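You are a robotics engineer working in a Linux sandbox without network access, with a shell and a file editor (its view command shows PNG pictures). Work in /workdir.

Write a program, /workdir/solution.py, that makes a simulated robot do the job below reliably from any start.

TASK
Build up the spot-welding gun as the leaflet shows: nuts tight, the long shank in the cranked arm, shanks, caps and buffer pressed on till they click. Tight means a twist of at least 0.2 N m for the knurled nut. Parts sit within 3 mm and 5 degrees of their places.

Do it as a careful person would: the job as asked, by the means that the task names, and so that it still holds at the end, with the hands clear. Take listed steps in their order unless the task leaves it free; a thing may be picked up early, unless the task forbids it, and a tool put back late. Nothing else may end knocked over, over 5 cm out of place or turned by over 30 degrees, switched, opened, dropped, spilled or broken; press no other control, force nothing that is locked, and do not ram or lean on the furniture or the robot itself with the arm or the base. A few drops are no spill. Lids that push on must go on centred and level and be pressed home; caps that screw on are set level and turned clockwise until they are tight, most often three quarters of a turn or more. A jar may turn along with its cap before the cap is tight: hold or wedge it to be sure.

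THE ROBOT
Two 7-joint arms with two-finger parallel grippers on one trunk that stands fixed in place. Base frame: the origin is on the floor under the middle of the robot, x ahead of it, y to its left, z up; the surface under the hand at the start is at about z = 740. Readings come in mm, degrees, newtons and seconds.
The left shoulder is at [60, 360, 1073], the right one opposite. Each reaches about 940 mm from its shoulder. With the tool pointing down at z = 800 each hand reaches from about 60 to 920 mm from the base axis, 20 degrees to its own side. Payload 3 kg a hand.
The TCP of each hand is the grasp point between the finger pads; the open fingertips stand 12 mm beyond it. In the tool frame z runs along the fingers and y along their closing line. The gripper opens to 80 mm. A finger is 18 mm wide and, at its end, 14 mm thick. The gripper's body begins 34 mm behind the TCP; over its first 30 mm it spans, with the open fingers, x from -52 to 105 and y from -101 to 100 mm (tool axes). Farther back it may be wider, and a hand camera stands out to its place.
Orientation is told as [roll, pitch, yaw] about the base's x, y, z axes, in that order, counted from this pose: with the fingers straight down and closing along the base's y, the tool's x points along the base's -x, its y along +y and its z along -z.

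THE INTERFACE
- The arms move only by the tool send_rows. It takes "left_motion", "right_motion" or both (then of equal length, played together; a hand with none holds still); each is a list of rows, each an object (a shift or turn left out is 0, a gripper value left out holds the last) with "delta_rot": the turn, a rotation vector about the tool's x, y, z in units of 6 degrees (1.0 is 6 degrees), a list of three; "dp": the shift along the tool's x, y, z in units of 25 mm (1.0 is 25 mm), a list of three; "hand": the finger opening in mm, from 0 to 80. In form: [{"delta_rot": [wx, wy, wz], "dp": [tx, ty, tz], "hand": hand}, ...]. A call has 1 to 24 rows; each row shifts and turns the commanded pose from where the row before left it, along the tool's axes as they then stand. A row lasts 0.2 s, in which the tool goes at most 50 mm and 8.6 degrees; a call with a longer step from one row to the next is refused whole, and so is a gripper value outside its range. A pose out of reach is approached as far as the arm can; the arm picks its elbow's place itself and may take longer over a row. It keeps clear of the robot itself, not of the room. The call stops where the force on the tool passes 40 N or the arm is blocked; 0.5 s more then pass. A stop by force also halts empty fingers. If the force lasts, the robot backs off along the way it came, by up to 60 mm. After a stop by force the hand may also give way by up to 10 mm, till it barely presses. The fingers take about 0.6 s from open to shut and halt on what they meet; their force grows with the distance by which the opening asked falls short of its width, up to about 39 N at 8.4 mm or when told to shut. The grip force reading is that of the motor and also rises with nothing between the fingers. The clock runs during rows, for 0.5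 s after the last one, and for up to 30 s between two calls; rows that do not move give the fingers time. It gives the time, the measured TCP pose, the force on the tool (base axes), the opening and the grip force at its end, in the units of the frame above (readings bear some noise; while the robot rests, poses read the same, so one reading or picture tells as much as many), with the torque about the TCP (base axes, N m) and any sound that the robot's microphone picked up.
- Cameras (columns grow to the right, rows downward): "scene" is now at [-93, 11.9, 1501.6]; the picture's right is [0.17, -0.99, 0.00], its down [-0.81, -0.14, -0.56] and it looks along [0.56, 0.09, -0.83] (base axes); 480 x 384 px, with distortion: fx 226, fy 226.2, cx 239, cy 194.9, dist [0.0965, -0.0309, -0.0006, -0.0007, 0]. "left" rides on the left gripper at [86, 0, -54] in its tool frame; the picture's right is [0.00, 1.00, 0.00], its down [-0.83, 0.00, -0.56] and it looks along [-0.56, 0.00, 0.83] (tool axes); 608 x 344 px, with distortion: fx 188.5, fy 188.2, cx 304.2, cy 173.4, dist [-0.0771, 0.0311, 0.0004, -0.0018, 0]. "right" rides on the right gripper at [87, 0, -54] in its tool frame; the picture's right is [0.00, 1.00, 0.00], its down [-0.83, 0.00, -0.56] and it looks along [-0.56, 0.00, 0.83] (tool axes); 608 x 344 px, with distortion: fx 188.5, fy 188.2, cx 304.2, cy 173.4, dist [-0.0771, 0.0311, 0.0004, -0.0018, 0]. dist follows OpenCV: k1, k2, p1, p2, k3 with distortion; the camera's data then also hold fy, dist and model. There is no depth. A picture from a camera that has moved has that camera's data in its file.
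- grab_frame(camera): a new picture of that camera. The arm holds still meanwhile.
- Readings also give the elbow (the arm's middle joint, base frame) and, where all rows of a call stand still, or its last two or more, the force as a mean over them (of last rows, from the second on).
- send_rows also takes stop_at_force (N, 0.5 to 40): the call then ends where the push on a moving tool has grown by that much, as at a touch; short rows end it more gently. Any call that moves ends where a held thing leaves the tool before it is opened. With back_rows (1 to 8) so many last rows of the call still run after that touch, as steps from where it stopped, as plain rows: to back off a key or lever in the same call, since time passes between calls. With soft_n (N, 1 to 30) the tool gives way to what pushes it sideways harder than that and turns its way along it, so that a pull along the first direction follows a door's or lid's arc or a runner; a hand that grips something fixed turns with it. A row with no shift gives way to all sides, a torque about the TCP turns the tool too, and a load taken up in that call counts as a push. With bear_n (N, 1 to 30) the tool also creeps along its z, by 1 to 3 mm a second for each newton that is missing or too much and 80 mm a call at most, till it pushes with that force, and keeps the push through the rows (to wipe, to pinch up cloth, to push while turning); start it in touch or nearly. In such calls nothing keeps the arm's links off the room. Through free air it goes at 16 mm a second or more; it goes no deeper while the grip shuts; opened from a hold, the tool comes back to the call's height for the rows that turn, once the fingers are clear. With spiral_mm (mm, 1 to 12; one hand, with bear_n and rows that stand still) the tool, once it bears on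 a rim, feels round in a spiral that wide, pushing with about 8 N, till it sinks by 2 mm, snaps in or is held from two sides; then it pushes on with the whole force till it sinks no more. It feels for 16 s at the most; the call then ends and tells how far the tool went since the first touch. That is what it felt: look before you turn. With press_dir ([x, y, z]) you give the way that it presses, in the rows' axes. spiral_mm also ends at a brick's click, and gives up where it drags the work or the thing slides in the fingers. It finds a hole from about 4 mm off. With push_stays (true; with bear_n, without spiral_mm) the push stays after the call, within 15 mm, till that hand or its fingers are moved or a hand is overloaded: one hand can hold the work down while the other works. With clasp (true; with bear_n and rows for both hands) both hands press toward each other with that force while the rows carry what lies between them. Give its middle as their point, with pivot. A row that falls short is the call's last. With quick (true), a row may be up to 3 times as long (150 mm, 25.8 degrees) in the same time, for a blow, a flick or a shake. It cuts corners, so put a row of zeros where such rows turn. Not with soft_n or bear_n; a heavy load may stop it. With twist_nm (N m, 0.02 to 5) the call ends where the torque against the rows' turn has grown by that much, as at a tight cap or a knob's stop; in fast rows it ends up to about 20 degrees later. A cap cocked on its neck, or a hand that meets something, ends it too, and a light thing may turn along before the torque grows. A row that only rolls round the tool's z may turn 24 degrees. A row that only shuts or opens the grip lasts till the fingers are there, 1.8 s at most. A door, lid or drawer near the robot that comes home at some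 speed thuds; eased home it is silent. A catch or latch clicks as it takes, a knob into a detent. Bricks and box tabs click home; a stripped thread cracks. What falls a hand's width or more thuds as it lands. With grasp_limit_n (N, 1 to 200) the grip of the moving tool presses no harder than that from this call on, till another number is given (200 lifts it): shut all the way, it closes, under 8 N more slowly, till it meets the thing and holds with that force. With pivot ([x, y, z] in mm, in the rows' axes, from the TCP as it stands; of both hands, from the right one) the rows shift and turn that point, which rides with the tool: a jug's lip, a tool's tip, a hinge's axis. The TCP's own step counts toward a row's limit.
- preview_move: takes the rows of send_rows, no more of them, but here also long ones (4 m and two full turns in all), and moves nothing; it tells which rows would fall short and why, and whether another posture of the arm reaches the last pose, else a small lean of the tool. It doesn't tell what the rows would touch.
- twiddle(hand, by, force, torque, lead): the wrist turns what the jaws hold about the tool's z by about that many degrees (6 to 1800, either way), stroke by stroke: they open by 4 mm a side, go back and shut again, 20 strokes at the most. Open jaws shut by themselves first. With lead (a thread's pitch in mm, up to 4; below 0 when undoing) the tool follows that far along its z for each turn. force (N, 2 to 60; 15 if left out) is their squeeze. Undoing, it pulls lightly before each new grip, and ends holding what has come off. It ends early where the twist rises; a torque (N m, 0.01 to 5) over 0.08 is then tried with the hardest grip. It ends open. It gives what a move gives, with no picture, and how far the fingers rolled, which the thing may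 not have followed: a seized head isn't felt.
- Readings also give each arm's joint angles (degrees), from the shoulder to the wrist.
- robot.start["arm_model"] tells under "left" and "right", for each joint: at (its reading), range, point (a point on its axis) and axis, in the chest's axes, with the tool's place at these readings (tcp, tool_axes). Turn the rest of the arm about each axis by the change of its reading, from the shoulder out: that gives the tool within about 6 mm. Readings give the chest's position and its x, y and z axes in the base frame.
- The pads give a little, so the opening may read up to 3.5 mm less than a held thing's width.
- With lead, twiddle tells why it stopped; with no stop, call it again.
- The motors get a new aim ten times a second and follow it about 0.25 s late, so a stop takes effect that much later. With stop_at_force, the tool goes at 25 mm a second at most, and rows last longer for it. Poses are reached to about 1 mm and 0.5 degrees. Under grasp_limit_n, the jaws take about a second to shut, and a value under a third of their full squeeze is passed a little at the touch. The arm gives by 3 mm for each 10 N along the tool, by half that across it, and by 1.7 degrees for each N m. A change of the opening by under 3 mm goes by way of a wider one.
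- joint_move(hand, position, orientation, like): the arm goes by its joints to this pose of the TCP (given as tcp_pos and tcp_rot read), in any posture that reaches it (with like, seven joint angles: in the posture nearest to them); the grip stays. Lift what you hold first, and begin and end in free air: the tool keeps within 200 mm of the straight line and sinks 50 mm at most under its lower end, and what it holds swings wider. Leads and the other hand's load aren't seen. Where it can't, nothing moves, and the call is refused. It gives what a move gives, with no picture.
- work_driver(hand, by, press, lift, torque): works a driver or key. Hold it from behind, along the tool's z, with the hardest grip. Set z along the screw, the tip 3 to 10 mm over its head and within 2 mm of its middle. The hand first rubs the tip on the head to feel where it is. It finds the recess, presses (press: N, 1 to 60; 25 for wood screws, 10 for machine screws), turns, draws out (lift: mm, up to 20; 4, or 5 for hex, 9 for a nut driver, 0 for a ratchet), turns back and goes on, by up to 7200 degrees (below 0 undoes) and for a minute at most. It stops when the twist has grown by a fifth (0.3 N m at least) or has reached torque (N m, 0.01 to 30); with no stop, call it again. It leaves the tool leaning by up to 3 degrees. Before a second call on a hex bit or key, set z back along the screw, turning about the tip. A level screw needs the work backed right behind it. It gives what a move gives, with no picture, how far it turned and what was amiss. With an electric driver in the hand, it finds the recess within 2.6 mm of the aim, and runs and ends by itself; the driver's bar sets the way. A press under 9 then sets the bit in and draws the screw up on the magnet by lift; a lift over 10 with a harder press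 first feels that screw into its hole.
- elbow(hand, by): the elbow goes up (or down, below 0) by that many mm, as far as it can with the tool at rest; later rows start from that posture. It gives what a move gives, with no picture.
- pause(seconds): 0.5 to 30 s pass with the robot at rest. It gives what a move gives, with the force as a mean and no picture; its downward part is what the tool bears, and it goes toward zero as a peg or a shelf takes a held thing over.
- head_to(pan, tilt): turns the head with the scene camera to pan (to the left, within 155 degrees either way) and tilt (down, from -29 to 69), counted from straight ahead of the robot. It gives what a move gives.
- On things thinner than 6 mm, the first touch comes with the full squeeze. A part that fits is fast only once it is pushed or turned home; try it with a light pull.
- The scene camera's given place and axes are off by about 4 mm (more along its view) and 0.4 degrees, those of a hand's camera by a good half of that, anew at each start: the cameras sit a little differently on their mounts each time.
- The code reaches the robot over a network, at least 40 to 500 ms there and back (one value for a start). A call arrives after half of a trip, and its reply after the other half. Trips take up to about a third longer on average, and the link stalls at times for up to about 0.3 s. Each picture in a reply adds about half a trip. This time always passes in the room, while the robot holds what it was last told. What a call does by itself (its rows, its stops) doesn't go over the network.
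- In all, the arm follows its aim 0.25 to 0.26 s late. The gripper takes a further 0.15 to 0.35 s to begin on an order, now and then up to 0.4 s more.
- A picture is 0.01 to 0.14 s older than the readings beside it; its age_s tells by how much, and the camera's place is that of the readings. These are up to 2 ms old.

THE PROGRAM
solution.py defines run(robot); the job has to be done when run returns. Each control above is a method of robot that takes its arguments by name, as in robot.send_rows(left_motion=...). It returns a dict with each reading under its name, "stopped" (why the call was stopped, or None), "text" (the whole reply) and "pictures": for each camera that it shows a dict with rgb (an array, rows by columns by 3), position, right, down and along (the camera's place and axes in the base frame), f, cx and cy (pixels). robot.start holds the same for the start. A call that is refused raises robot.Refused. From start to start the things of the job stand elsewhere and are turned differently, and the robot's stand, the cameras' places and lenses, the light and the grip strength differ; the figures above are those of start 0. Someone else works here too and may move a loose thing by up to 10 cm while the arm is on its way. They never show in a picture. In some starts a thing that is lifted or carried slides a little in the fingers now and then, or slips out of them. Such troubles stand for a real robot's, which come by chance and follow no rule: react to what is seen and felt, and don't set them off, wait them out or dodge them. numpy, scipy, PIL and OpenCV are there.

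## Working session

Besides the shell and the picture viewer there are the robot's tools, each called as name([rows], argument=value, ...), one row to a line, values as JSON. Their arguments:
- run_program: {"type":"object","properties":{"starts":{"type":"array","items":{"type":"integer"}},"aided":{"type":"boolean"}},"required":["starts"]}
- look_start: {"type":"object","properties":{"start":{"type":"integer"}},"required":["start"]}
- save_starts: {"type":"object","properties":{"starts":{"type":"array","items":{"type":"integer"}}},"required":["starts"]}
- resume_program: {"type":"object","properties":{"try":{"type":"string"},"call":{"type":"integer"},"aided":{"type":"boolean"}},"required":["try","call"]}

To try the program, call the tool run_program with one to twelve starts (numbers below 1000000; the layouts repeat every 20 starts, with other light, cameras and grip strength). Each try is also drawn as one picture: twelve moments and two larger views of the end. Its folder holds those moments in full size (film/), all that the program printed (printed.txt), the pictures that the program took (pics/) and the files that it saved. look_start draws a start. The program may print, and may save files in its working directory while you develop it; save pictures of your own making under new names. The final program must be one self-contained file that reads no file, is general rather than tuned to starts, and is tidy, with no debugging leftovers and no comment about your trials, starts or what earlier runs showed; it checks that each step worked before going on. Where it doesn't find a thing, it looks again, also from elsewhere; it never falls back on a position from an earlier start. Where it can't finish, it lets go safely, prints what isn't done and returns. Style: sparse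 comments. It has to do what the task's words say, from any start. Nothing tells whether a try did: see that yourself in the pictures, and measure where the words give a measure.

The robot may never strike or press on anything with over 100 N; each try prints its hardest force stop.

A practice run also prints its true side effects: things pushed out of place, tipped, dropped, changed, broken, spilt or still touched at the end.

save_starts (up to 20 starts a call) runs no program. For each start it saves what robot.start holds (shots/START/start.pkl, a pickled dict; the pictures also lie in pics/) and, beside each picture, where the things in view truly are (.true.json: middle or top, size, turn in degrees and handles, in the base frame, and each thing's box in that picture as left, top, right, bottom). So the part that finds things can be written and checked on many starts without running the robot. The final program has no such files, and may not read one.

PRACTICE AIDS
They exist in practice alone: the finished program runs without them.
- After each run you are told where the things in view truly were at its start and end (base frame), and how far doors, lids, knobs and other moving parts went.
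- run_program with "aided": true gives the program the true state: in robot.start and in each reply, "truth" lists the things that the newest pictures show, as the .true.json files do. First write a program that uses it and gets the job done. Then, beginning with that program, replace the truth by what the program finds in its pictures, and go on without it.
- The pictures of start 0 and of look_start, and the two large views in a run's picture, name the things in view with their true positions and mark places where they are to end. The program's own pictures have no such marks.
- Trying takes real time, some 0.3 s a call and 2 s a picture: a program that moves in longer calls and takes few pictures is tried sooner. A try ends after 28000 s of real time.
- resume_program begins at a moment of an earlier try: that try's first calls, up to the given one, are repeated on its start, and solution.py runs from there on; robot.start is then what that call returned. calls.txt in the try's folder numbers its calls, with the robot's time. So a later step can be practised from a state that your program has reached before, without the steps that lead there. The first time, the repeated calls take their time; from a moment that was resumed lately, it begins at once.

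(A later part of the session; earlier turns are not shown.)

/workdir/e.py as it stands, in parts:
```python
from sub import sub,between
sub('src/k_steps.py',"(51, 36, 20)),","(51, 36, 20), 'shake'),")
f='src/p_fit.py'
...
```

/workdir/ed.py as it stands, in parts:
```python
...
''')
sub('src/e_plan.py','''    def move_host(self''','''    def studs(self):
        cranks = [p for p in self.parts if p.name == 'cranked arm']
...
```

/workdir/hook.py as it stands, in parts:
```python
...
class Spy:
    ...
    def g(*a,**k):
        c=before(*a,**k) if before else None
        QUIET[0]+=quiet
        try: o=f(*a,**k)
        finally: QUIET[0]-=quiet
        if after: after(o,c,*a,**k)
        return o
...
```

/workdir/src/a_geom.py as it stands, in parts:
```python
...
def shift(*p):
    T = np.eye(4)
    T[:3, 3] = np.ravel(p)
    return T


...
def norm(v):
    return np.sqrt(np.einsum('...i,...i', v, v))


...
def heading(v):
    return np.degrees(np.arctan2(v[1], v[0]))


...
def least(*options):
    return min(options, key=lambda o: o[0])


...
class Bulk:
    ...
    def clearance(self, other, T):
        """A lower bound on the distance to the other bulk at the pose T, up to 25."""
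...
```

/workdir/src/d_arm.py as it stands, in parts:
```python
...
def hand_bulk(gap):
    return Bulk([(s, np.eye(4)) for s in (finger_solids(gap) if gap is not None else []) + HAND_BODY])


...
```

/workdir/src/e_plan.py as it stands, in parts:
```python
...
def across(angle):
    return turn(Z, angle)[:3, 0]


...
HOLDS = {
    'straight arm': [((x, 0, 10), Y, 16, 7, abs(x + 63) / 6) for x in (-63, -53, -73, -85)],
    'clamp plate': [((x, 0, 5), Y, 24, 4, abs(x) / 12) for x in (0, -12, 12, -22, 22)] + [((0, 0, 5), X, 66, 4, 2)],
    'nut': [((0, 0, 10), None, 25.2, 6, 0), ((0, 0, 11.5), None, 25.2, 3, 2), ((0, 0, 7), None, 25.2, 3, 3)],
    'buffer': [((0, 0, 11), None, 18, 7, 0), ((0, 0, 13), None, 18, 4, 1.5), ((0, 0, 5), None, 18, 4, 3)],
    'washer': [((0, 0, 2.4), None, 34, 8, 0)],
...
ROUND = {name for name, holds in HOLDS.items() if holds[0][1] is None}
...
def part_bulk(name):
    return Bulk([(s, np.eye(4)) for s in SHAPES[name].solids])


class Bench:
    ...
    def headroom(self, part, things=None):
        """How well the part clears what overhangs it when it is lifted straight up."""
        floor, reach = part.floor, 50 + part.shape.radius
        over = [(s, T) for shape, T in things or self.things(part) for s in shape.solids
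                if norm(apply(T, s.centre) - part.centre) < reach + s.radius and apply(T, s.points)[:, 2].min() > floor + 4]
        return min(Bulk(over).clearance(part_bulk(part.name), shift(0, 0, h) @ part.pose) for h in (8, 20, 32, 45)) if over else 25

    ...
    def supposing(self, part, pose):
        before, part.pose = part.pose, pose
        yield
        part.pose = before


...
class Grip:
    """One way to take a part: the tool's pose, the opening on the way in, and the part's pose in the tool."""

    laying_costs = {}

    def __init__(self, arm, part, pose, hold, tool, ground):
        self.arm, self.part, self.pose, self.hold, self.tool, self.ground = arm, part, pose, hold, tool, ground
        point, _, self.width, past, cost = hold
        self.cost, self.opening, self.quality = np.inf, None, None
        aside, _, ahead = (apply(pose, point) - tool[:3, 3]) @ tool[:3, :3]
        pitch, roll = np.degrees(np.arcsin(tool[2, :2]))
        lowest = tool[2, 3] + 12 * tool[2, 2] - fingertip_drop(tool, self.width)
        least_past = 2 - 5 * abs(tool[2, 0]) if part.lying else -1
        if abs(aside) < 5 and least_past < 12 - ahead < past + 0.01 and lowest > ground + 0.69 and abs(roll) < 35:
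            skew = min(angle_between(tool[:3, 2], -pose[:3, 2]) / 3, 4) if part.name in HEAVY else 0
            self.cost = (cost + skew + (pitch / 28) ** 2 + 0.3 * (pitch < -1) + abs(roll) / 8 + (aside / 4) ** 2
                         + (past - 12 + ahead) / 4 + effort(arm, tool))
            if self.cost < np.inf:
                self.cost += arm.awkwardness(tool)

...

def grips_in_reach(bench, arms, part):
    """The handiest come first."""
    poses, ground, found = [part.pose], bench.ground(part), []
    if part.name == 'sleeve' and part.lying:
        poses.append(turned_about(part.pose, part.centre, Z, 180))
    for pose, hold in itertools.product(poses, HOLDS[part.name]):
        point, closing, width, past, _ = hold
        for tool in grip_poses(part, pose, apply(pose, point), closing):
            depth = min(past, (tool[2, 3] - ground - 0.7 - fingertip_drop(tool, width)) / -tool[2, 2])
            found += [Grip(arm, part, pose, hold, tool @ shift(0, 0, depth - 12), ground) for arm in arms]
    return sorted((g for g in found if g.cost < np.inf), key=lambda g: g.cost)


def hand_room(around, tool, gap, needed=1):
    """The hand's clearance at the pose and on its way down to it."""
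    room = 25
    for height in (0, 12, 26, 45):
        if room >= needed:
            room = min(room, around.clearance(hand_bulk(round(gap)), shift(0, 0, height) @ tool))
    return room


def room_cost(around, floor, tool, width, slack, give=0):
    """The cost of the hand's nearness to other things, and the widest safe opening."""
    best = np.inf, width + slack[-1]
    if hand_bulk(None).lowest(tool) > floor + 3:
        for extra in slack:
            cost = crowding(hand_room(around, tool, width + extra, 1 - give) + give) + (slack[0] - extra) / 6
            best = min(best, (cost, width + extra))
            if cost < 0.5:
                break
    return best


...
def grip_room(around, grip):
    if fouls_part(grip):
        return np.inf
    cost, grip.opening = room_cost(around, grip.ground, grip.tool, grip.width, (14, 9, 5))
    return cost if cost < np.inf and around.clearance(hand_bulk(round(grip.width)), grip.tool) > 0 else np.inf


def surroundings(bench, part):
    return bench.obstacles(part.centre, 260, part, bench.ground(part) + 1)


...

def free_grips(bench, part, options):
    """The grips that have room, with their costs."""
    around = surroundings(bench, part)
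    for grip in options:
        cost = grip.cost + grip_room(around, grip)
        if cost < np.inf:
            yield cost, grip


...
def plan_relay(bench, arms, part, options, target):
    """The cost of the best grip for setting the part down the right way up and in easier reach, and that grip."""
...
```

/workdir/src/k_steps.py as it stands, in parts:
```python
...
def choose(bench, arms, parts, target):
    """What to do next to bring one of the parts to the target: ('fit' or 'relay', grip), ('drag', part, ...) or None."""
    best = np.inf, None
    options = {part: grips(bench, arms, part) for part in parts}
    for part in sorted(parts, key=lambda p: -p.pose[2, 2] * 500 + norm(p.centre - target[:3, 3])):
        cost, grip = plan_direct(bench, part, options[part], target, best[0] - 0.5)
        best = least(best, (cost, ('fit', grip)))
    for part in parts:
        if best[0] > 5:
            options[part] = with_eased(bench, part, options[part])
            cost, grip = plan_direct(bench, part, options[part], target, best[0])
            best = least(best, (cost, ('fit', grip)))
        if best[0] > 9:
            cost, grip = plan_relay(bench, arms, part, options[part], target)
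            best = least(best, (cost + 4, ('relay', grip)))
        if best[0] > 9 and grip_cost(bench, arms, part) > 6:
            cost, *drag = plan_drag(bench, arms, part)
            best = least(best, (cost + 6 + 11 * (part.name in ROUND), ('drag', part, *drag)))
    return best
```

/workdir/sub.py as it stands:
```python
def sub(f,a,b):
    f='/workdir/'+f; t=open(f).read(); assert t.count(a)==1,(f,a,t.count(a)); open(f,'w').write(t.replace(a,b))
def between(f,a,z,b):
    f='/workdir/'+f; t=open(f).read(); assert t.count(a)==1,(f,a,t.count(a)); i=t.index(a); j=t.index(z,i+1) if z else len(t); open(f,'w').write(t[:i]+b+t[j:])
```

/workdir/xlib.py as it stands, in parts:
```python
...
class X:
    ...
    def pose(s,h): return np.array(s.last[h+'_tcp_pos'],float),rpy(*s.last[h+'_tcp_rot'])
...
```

```bash
cd /workdir && export OMP_NUM_THREADS=1 PYTHONPATH=.:$PYTHONPATH && python - <<'E'
from sub import sub
f='src/e_plan.py'
sub(f,'''    """One way to take a part: the tool's pose, the opening on the way in, and the part's pose in the tool."""
''','''    """One way to take a part: the tool's pose, the opening on the way in, and the part's pose in the tool.
    With a run-up, the hand comes down that far aside and goes in level."""
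''')
sub(f,'''        self.cost, self.opening, self.quality = np.inf, None, None
''','''        self.cost, self.opening, self.quality, self.run_up = np.inf, None, None, 0 * Z
''')
sub(f,'''def grips_in_reach(bench, arms, part):
    """The handiest come first."""''','''def grips_in_reach(bench, arms, part, more_holds=()):
    """The handiest come first."""''')
sub(f,'''    for pose, hold in itertools.product(poses, HOLDS[part.name]):
''','''    for pose, hold in [*itertools.product(poses, HOLDS[part.name]), *itertools.product(poses[:1], more_holds)]:
''')
sub(f,'''def hand_room(around, tool, gap, needed=1):
    """The hand's clearance at the pose and on its way down to it."""
    room = 25
    for height in (0, 12, 26, 45):
        if room >= needed:
            room = min(room, around.clearance(hand_bulk(round(gap)), shift(0, 0, height) @ tool))
    return room


def room_cost(around, floor, tool, width, slack, give=0):''','''def hand_room(around, tool, gap, needed=1, run_up=0 * Z):
    """The hand's clearance at the pose and on its way down to it."""
    room = 25
    for offset in [*np.linspace(0, run_up, int(norm(run_up) / 9), False), *(run_up + height * Z for height in (0, 12, 26, 45))]:
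        if room >= needed:
            room = min(room, around.clearance(hand_bulk(round(gap)), shift(offset) @ tool))
    return room


def room_cost(around, floor, tool, width, slack, give=0, run_up=0 * Z):''')
sub(f,'''hand_room(around, tool, width + extra, 1 - give) + give)''','''hand_room(around, tool, width + extra, 1 - give, run_up) + give)''')
sub(f,'''grip.width, (14, 9, 5))''','''grip.width, (14, 9, 5), run_up=grip.run_up)''')
sub(f,'''def free_grips(bench, part, options):''','''def skew_holds(part):
    """Holds across a lying part, whichever way it points."""
    P = np.vstack([part.shape.P, part.shape.points]) - part.shape.centre
    for angle in range(0, 180, 15) if part.lying else ():
        closing, along = (across(angle + quarter) @ part.pose[:3, :3] for quarter in (0, 90))
        span = P[np.abs(P @ along) < 9] @ closing
        yield part.shape.centre + (span.max() + span.min()) / 2 * closing, closing, np.ptp(span), 4, 5


def awkward_grips(bench, arms, part):
    """For a small part in a tight spot: grips that may be askew, and may reach in under something."""
    around, found = surroundings(bench, part), []

    @functools.cache
    def comes_out(angle, length):
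        poses = [shift(s * across(angle) + 2 * Z) @ part.pose for s in np.linspace(length, 0, 1 + abs(length) // 9, False)]
        with bench.supposing(part, shift(-2 * Z) @ poses[0]):
            return bench.headroom(part) > -2.5 and all(around.clearance(part_bulk(part.name), T) > -1.5 for T in poses)

    for grip in grips_in_reach(bench, arms, part, list(skew_holds(part))):
        angle, gap = round(heading(grip.tool[:3, 1]) + 90) % 180, round(grip.width + 5)
        for length in (0, 20, -20, 35, -35, 55, -55) if around.clearance(hand_bulk(gap), grip.tool) > 1 else ():
            if comes_out(angle, length) and hand_room(around, grip.tool, gap, 1, length * across(angle)) > 1:
                found.append(copy.copy(grip))
                found[-1].run_up, found[-1].cost = length * across(angle), grip.cost + abs(length) / 30
    return sorted(found, key=lambda g: g.cost)


def free_grips(bench, part, options):''')
sub('src/k_steps.py','''('drag', part, *drag)))
''','''('drag', part, *drag)))
        if best[0] > 22 and part.name in ROUND:
            cost, grip = plan_relay(bench, arms, part, awkward_grips(bench, arms, part), target)
            best = least(best, (cost + 6, ('relay', grip)))
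''')
E
head -22 src/a_geom.py; sed -n '/^class Solid/,$p' src/a_geom.py
```

```text
"""Builds up the spot-welding gun in the order of its leaflet. Lengths in mm, angles in degrees."""
import collections
import contextlib
import functools
import itertools
import math
import re
from types import SimpleNamespace

import cv2
import numpy as np
from scipy.spatial import ConvexHull
from scipy.spatial.transform import Rotation

X, Y, Z = np.eye(3)
BENCH_LEVEL = 740


# ---------------------------------------------------------------- poses

def shift(*p):
    T = np.eye(4)
class Solid:
    """A convex hull with its face planes and points sampled along its edges."""

    def __init__(self, points, paint=None, spacing=2.0, edges=True):
        hull = ConvexHull(points)
        self.paint = paint
        self.points = hull.points[hull.vertices]
        self.centre = (self.points.min(0) + self.points.max(0)) / 2
        self.radius = norm(self.points - self.centre).max()
        self.planes = np.unique(hull.equations.round(5), axis=0)
        normals, rows = hull.equations[:, :3], []
        for i, k in itertools.product(range(len(normals)), range(3)):
            j = hull.neighbors[i, k]
            if j > i and normals[i] @ normals[j] < 0.9999:
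                a, b = hull.points[np.delete(hull.simplices[i], k)]
                n = max(1, round(norm(b - a) / spacing))
                rest = np.tile(np.r_[unit(b - a), normals[i], normals[j]], (n, 1))
                rows.append(np.c_[a + np.outer((np.arange(n) + 0.5) / n, b - a), rest])
        self.edges = np.vstack(rows)[:None if edges else 0]

    def distance(self, P):
        """Signed distance; outside near a corner it is on the short side."""
        return (self.planes[:, :3] @ np.reshape(P, (-1, 3)).T + self.planes[:, 3:]).max(0)

    def entry(self, eye, rays):
        """How far each ray from the eye goes before it enters the solid."""
        to_centre = self.centre - eye
        near = np.flatnonzero(rays @ to_centre > np.sqrt(max(to_centre @ to_centre - self.radius ** 2, 0)))
        slope = self.planes[:, :3] @ rays[near].T + 1e-12
        cut = -(self.planes[:, :3] @ eye + self.planes[:, 3] + 0.15)[:, None] / slope
        enter, leave = np.where(slope < 0, cut, 0).max(0), np.where(slope > 0, cut, np.inf).min(0)
        out = np.full(len(rays), np.inf)
        out[near] = np.where(enter < leave, enter, np.inf)
        return out


class Shape:
    def __init__(self, solids, marks=()):
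        self.solids = solids
        rows = []
        for s in solids:
            keep = np.ones(len(s.edges), bool)
            for other in solids:
                if other is not s:
                    keep &= other.distance(s.edges[:, :3]) > 0.05
            rows.append(s.edges[keep])
        rows += [np.c_[P, T, N, N] for P, T, N in marks]
        self.P, self.T, self.N1, self.N2 = np.split(np.vstack(rows), 4, axis=1)
        facets = (self.N1 * self.N2).sum(1)
        self.crease = (facets < 0.6) | (facets > 0.99995)
        self.points = np.vstack([s.points for s in solids])
        self.centre = (self.points.min(0) + self.points.max(0)) / 2
        self.radius = norm(self.points - self.centre).max()

    def distance(self, P):
        return np.min([s.distance(P) for s in self.solids], 0)

    def blocks(self, eye, P):
        rays = unit(P - eye)
        return np.min([s.entry(eye, rays) for s in self.solids], 0) < norm(P - eye)

    def visible_edges(self, eye):
        sight = eye - self.P
        front1, front2 = (np.einsum('ij,ij->i', N, sight) > 0 for N in (self.N1, self.N2))
        index = np.flatnonzero((front1 != front2) | (self.crease & front1))
        return index[~self.blocks(eye, self.P[index])]


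class Bulk:
    """Placed convex solids, stacked for quick clearance tests."""

    def __init__(self, placed):
        self.corners = [np.c_[apply(T, s.points), np.ones(len(s.points))] for s, T in placed]
        self.faces = [s.planes @ inv(T) for s, T in placed]
        self.centres = np.array([T @ (*s.centre, 1) for s, T in placed])
        self.radii = np.array([s.radius for s, _ in placed])
        self.points, self.planes = np.vstack(self.corners), np.vstack(self.faces)
        self.first_plane = np.cumsum([0] + [len(f) for f in self.faces[:-1]])

    def ball_gaps(self, other, T):
        return np.maximum.reduceat(other.centres @ (self.planes @ T).T, self.first_plane, 1) - other.radii[:, None]

    def clearance(self, other, T):
        """A lower bound on the distance to the other bulk at the pose T, up to 25."""
        back, nearest = inv(T), 25.0
        bounds = np.maximum(self.ball_gaps(other, T).T, other.ball_gaps(self, back))
        for k in np.argsort(bounds, None):
            i, j = divmod(k, len(other.radii))
            if bounds[i, j] >= nearest or nearest < -4:
                break
            gap = (other.corners[j] @ (self.faces[i] @ T).T).min(0).max()
            if gap < nearest:
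                nearest = min(nearest, max(gap, (self.corners[i] @ (other.faces[j] @ back).T).min(0).max()))
        return nearest

    def lowest(self, T):
        return float((self.points @ T[2]).min())
```

```bash
cd /workdir; diff -r bak/src022 src; wc -l src/*.py; cat build.sh
```

```text
diff -r bak/src022/e_plan.py src/e_plan.py
188c188,189
<     """One way to take a part: the tool's pose, the opening on the way in, and the part's pose in the tool."""
---
>     """One way to take a part: the tool's pose, the opening on the way in, and the part's pose in the tool.
>     With a run-up, the hand comes down that far aside and goes in level."""
195c196
<         self.cost, self.opening, self.quality = np.inf, None, None
---
>         self.cost, self.opening, self.quality, self.run_up = np.inf, None, None, 0 * Z
246c247
< def grips_in_reach(bench, arms, part):
---
> def grips_in_reach(bench, arms, part, more_holds=()):
251c252
<     for pose, hold in itertools.product(poses, HOLDS[part.name]):
---
>     for pose, hold in [*itertools.product(poses, HOLDS[part.name]), *itertools.product(poses[:1], more_holds)]:
259c260
< def hand_room(around, tool, gap, needed=1):
---
> def hand_room(around, tool, gap, needed=1, run_up=0 * Z):
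262c263
<     for height in (0, 12, 26, 45):
---
>     for offset in [*np.linspace(0, run_up, int(norm(run_up) / 9), False), *(run_up + height * Z for height in (0, 12, 26, 45))]:
264c265
<             room = min(room, around.clearance(hand_bulk(round(gap)), shift(0, 0, height) @ tool))
---
>             room = min(room, around.clearance(hand_bulk(round(gap)), shift(offset) @ tool))
268c269
< def room_cost(around, floor, tool, width, slack, give=0):
---
> def room_cost(around, floor, tool, width, slack, give=0, run_up=0 * Z):
273c274
<             cost = crowding(hand_room(around, tool, width + extra, 1 - give) + give) + (slack[0] - extra) / 6
---
>             cost = crowding(hand_room(around, tool, width + extra, 1 - give, run_up) + give) + (slack[0] - extra) / 6
288c289
<     cost, grip.opening = room_cost(around, grip.ground, grip.tool, grip.width, (14, 9, 5))
---
>     cost, grip.opening = room_cost(around, grip.ground, grip.tool, grip.width, (14, 9, 5), run_up=grip.run_up)
308a310,337
> 
> 
> def skew_holds(part):
>     """Holds across a lying part, whichever way it points."""
>     P = np.vstack([part.shape.P, part.shape.points]) - part.shape.centre
>     for angle in range(0, 180, 15) if part.lying else ():
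>         closing, along = (across(angle + quarter) @ part.pose[:3, :3] for quarter in (0, 90))
>         span = P[np.abs(P @ along) < 9] @ closing
>         yield part.shape.centre + (span.max() + span.min()) / 2 * closing, closing, np.ptp(span), 4, 5
> 
> 
> def awkward_grips(bench, arms, part):
>     """For a small part in a tight spot: grips that may be askew, and may reach in under something."""
>     around, found = surroundings(bench, part), []
> 
>     @functools.cache
>     def comes_out(angle, length):
>         poses = [shift(s * across(angle) + 2 * Z) @ part.pose for s in np.linspace(length, 0, 1 + abs(length) // 9, False)]
>         with bench.supposing(part, shift(-2 * Z) @ poses[0]):
>             return bench.headroom(part) > -2.5 and all(around.clearance(part_bulk(part.name), T) > -1.5 for T in poses)
> 
>     for grip in grips_in_reach(bench, arms, part, list(skew_holds(part))):
>         angle, gap = round(heading(grip.tool[:3, 1]) + 90) % 180, round(grip.width + 5)
>         for length in (0, 20, -20, 35, -35, 55, -55) if around.clearance(hand_bulk(gap), grip.tool) > 1 else ():
>             if comes_out(angle, length) and hand_room(around, grip.tool, gap, 1, length * across(angle)) > 1:
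>                 found.append(copy.copy(grip))
>                 found[-1].run_up, found[-1].cost = length * across(angle), grip.cost + abs(length) / 30
>     return sorted(found, key=lambda g: g.cost)
diff -r bak/src022/k_steps.py src/k_steps.py
52a53,55
>         if best[0] > 22 and part.name in ROUND:
>             cost, grip = plan_relay(bench, arms, part, awkward_grips(bench, arms, part), target)
>             best = least(best, (cost + 6, ('relay', grip)))
   262 src/a_geom.py
   115 src/b_model.py
   181 src/c_view.py
   232 src/d_arm.py
   554 src/e_plan.py
    52 src/f_move.py
   111 src/g_find.py
   305 src/h_parts.py
    56 src/k_steps.py
   168 src/m_job.py
   162 src/n_hands.py
   504 src/p_fit.py
  2702 total
cat src/[a-y]_*.py > solution.py; [ "$1" = final ] || cat hook.py $1 >> solution.py; python -m py_compile solution.py && wc -l solution.py
```

```bash
cd /workdir; cat src/n_hands.py
```

```text
# ---------------------------------------------------------------- taking, sliding and setting down

HOVER = 45
# How freely a held part rolls, tips and swivels in the fingers.
WOBBLES = {'shunt': (5, 4, 5), 'cranked arm': (1.5, 3, 6)}


def gone_by(part, pose):
    return norm(apply(pose, part.shape.points) - apply(part.pose, part.shape.points)).max()


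def approach(station, arm, part, tool, gap):
    """Goes over a loose part and looks at it. Gives the tool's pose as corrected by the look, or None."""
    if not station.travel(arm, shift(0, 0, HOVER) @ tool, gap):
        arm.mishaps.append(tool)
        return None
    views = [station.glance(arm, part)]
    pose, quality = refined(views, part.name, part.pose, 3)
    trusted, part.just_found = part.just_found, False
    if quality > 0.4 and gone_by(part, pose) < 6 and (trusted or rival(views, part)[1] < 0.05):
        pose = between(part.pose, pose, 0.35 if gone_by(part, pose) < 2.2 else 1)
        tool, part.pose = pose @ inv(part.pose) @ tool, pose
    elif not trusted:
        return station.find_again(part)
    return tool


def come_down(arm, tool, height=18):
    """Lowers the hand to the pose, true to the readings over the last stretch, and tells whether nothing was in the way."""
    over = shift(0, 0, height) @ tool
    if arm.feel(over[:3, 3] - arm.aim[:3, 3], 6, 5) > 3:
        return False
    arm.settle(over, 0.7)
    return arm.feel(tool[:3, 3] - arm.pose[:3, 3], 5) < 3


def weighs_too_much(arm):
    """Whether something else has come up with a small part."""
    if arm.load.part.name not in ROUND or arm.force[2] > -1.8:
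        return False
    arm.inch()
    return arm.force[2] < -2.2


def take(station, grip):
    arm, part = grip.arm, grip.part
    tool = approach(station, arm, part, grip.tool, grip.opening)
    if tool is None:
        return False
    if come_down(arm, tool):
        arm.grip(0)
        if -4.5 < arm.gap - grip.width < 3.5:
            view = station.glance(arm, part)
            off = inv(view.tool) @ tool
            pose = view.tool @ shift(off[0, 3], 0, off[2, 3]) @ turn(Y, rotvec(off)[1]) @ grip.held
            spread = (0.3, 1, 1.5, 0, 0, 0) if part.name in ROUND else (1.5, 1.5, 0.3, 0, 0, 3)
            seen = fit([view], part.shape, pose, spread, (4, 2.5, 1.5, 1.5), about=pose @ shift(part.shape.centre))
            grip.quality = match([view], part.shape, seen)
            part.pose = seen if grip.quality > 0.25 else pose
            grip.held, arm.load = inv(view.tool) @ part.pose, grip
            if arm.feel(10 * Z, 16, 5) < 3 and not weighs_too_much(arm):
                return True
            arm.feel(tool[:3, 3] - arm.pose[:3, 3], 5)
            arm.load = None
        arm.grip(grip.opening)
    arm.mishaps.append(tool)
    station.bench.empty_grabs.append(part.centre)
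    arm.nudge(HOVER * Z)
    station.find_again(part)
    return False


def let_go(arm, room=7):
    grip, arm.load = arm.load, None
    grip.part.pose = arm.pose @ grip.held
    arm.grip(grip.width + room)
    arm.nudge(35 * Z)


def still_held(station, arm):
    """If the part has slipped out of the fingers, looks for it below."""
    if not arm.lost_load:
        return True
    part, arm.load = arm.load.part, None
    part.pose = arm.pose @ shift(-part.shape.centre)
    station.find_again(part)
    return False


def check_hold(station, view, grip):
    """Measures how the part sits in the fingers now. Gives the quality of that, as a share of the best so far."""
    part, small = grip.part, grip.part.name in ROUND
    view.expect(station.bench.things(part))
    part.pose = view.tool @ grip.held
    pinch = at(*apply(view.tool, (0, 0, 7)), heading(view.tool[:3, 1]) - 90)
    roll, tip, swivel = (0, 2 * (part.name not in ELECTRODE), 0) if small else WOBBLES.get(part.name, (1.5, 4, 1.5))
    in_sight = len(seen_edges(view, part.shape, part.pose))

    def tried(slide, angle):
        return shift(0, 0, -slide) @ pinch @ turn(Z if swivel > tip else Y, angle) @ inv(pinch) @ part.pose

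    def fitted(slide, angle):
        pose = fit([view], part.shape, tried(slide, angle), (0.5, 0.5, 2.5, roll, tip, swivel), (5, 3, 2, 1.5, 1.5), about=pinch)
        score, count = edge_score([view], part.shape, pose)
        score = score * min(count / (in_sight + 1), 1) - gone_by(part, pose) / 70 if small else match([view], part.shape, pose)
        return score - slide / 300 - min(abs(angle), 20) / 400, pose

    quality, pose = max((fitted(0, angle) for angle in ((0, 2, -2, 4, -4, 6, -6) if swivel > tip else (0,))), key=lambda o: o[0])
    if quality < 0.8 * grip.quality:
        guesses = itertools.product((0, 3, 6, 10), (0,) if not tip else range(-24, 25, 8) if small else range(-56, 57, 4))
        painted = paint_scorer([view], part.shape, part.pose, 25 if small else 200)
        guesses = sorted(guesses, key=lambda g: -painted(tried(*g)))
        quality, pose = max([(quality, pose)] + [fitted(*g) for g in guesses[:8] + [(3, 0), (6, 0)]], key=lambda o: o[0])
    share = quality / max(grip.quality, 0.01)
    if share > 0.45 and (not small or gone_by(part, pose) > 1.5):
        part.pose, grip.held, grip.quality = pose, inv(view.tool) @ pose, max(quality, grip.quality)
    return share


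def set_down(station, arm, target):
    """Puts the held part on a free spot, the right way up if it can, and looks how it came to lie."""
    grip, bench = arm.load, station.bench
    part = grip.part
    cost, pose, rest = best_set_down(bench, station.arms, grip, grip.held, target,
                                     lambda: min(onward_cost(bench, station.arms, part, target), 40))
    if pose is None:
        pose = rest = anywhere(bench, station.arms, grip)
    arrived = station.travel(arm, shift(0, 0, 22) @ pose @ inv(grip.held))
    if still_held(station, arm):
        arm.feel(-25 * Z if arrived else (BENCH_LEVEL - arm.pose[2, 3]) * Z, 3, 2)
        girth = 2 * norm(part.shape.points[:, :2]).max() if part.name in ROUND else 0
        let_go(arm, 12 + max(girth - grip.width, 0))
        station.find_again(part)


def slide(arm, move, pressing):
    """Goes along the bench, keeping up a light push if it is pressing. Gives the way that it made."""
    arm.tare()
    touched = not pressing or arm.press(-11 * Z, 4)
    start, count = arm.pose[:3, 3], int(norm(move) / 15) + 1
    for _ in range(count if touched else 0):
        if pressing:
            arm.inch(np.clip((arm.inch()[2] - 6) / 4, max(start[2] - 3 - arm.pose[2, 3], -1.5), 3) * Z)
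        if not arm.nudge(move / count, step=4, stop_at_force=10):
            break
    made = (arm.pose[:3, 3] - start) * (1, 1, 0)
    arm.nudge(3 * Z if pressing else -2 * unit(move))
    return made


def drag(station, part, arm, tool, move, pressing):
    """Slides a part with the shut fingers, which press on its top or push it from behind."""
    tool, start = approach(station, arm, part, tool, 2), part.centre
    if tool is not None:
        if come_down(arm, shift(0, 0, 5 * pressing) @ tool, 12):
            part.pose = shift(slide(arm, move, pressing)) @ part.pose
        arm.nudge(HOVER * Z)
        station.find_again(part)
        if any(norm(other.centre - start) < 6 for other in station.bench.loose(part.name)):
            arm.mishaps.append(tool)
```

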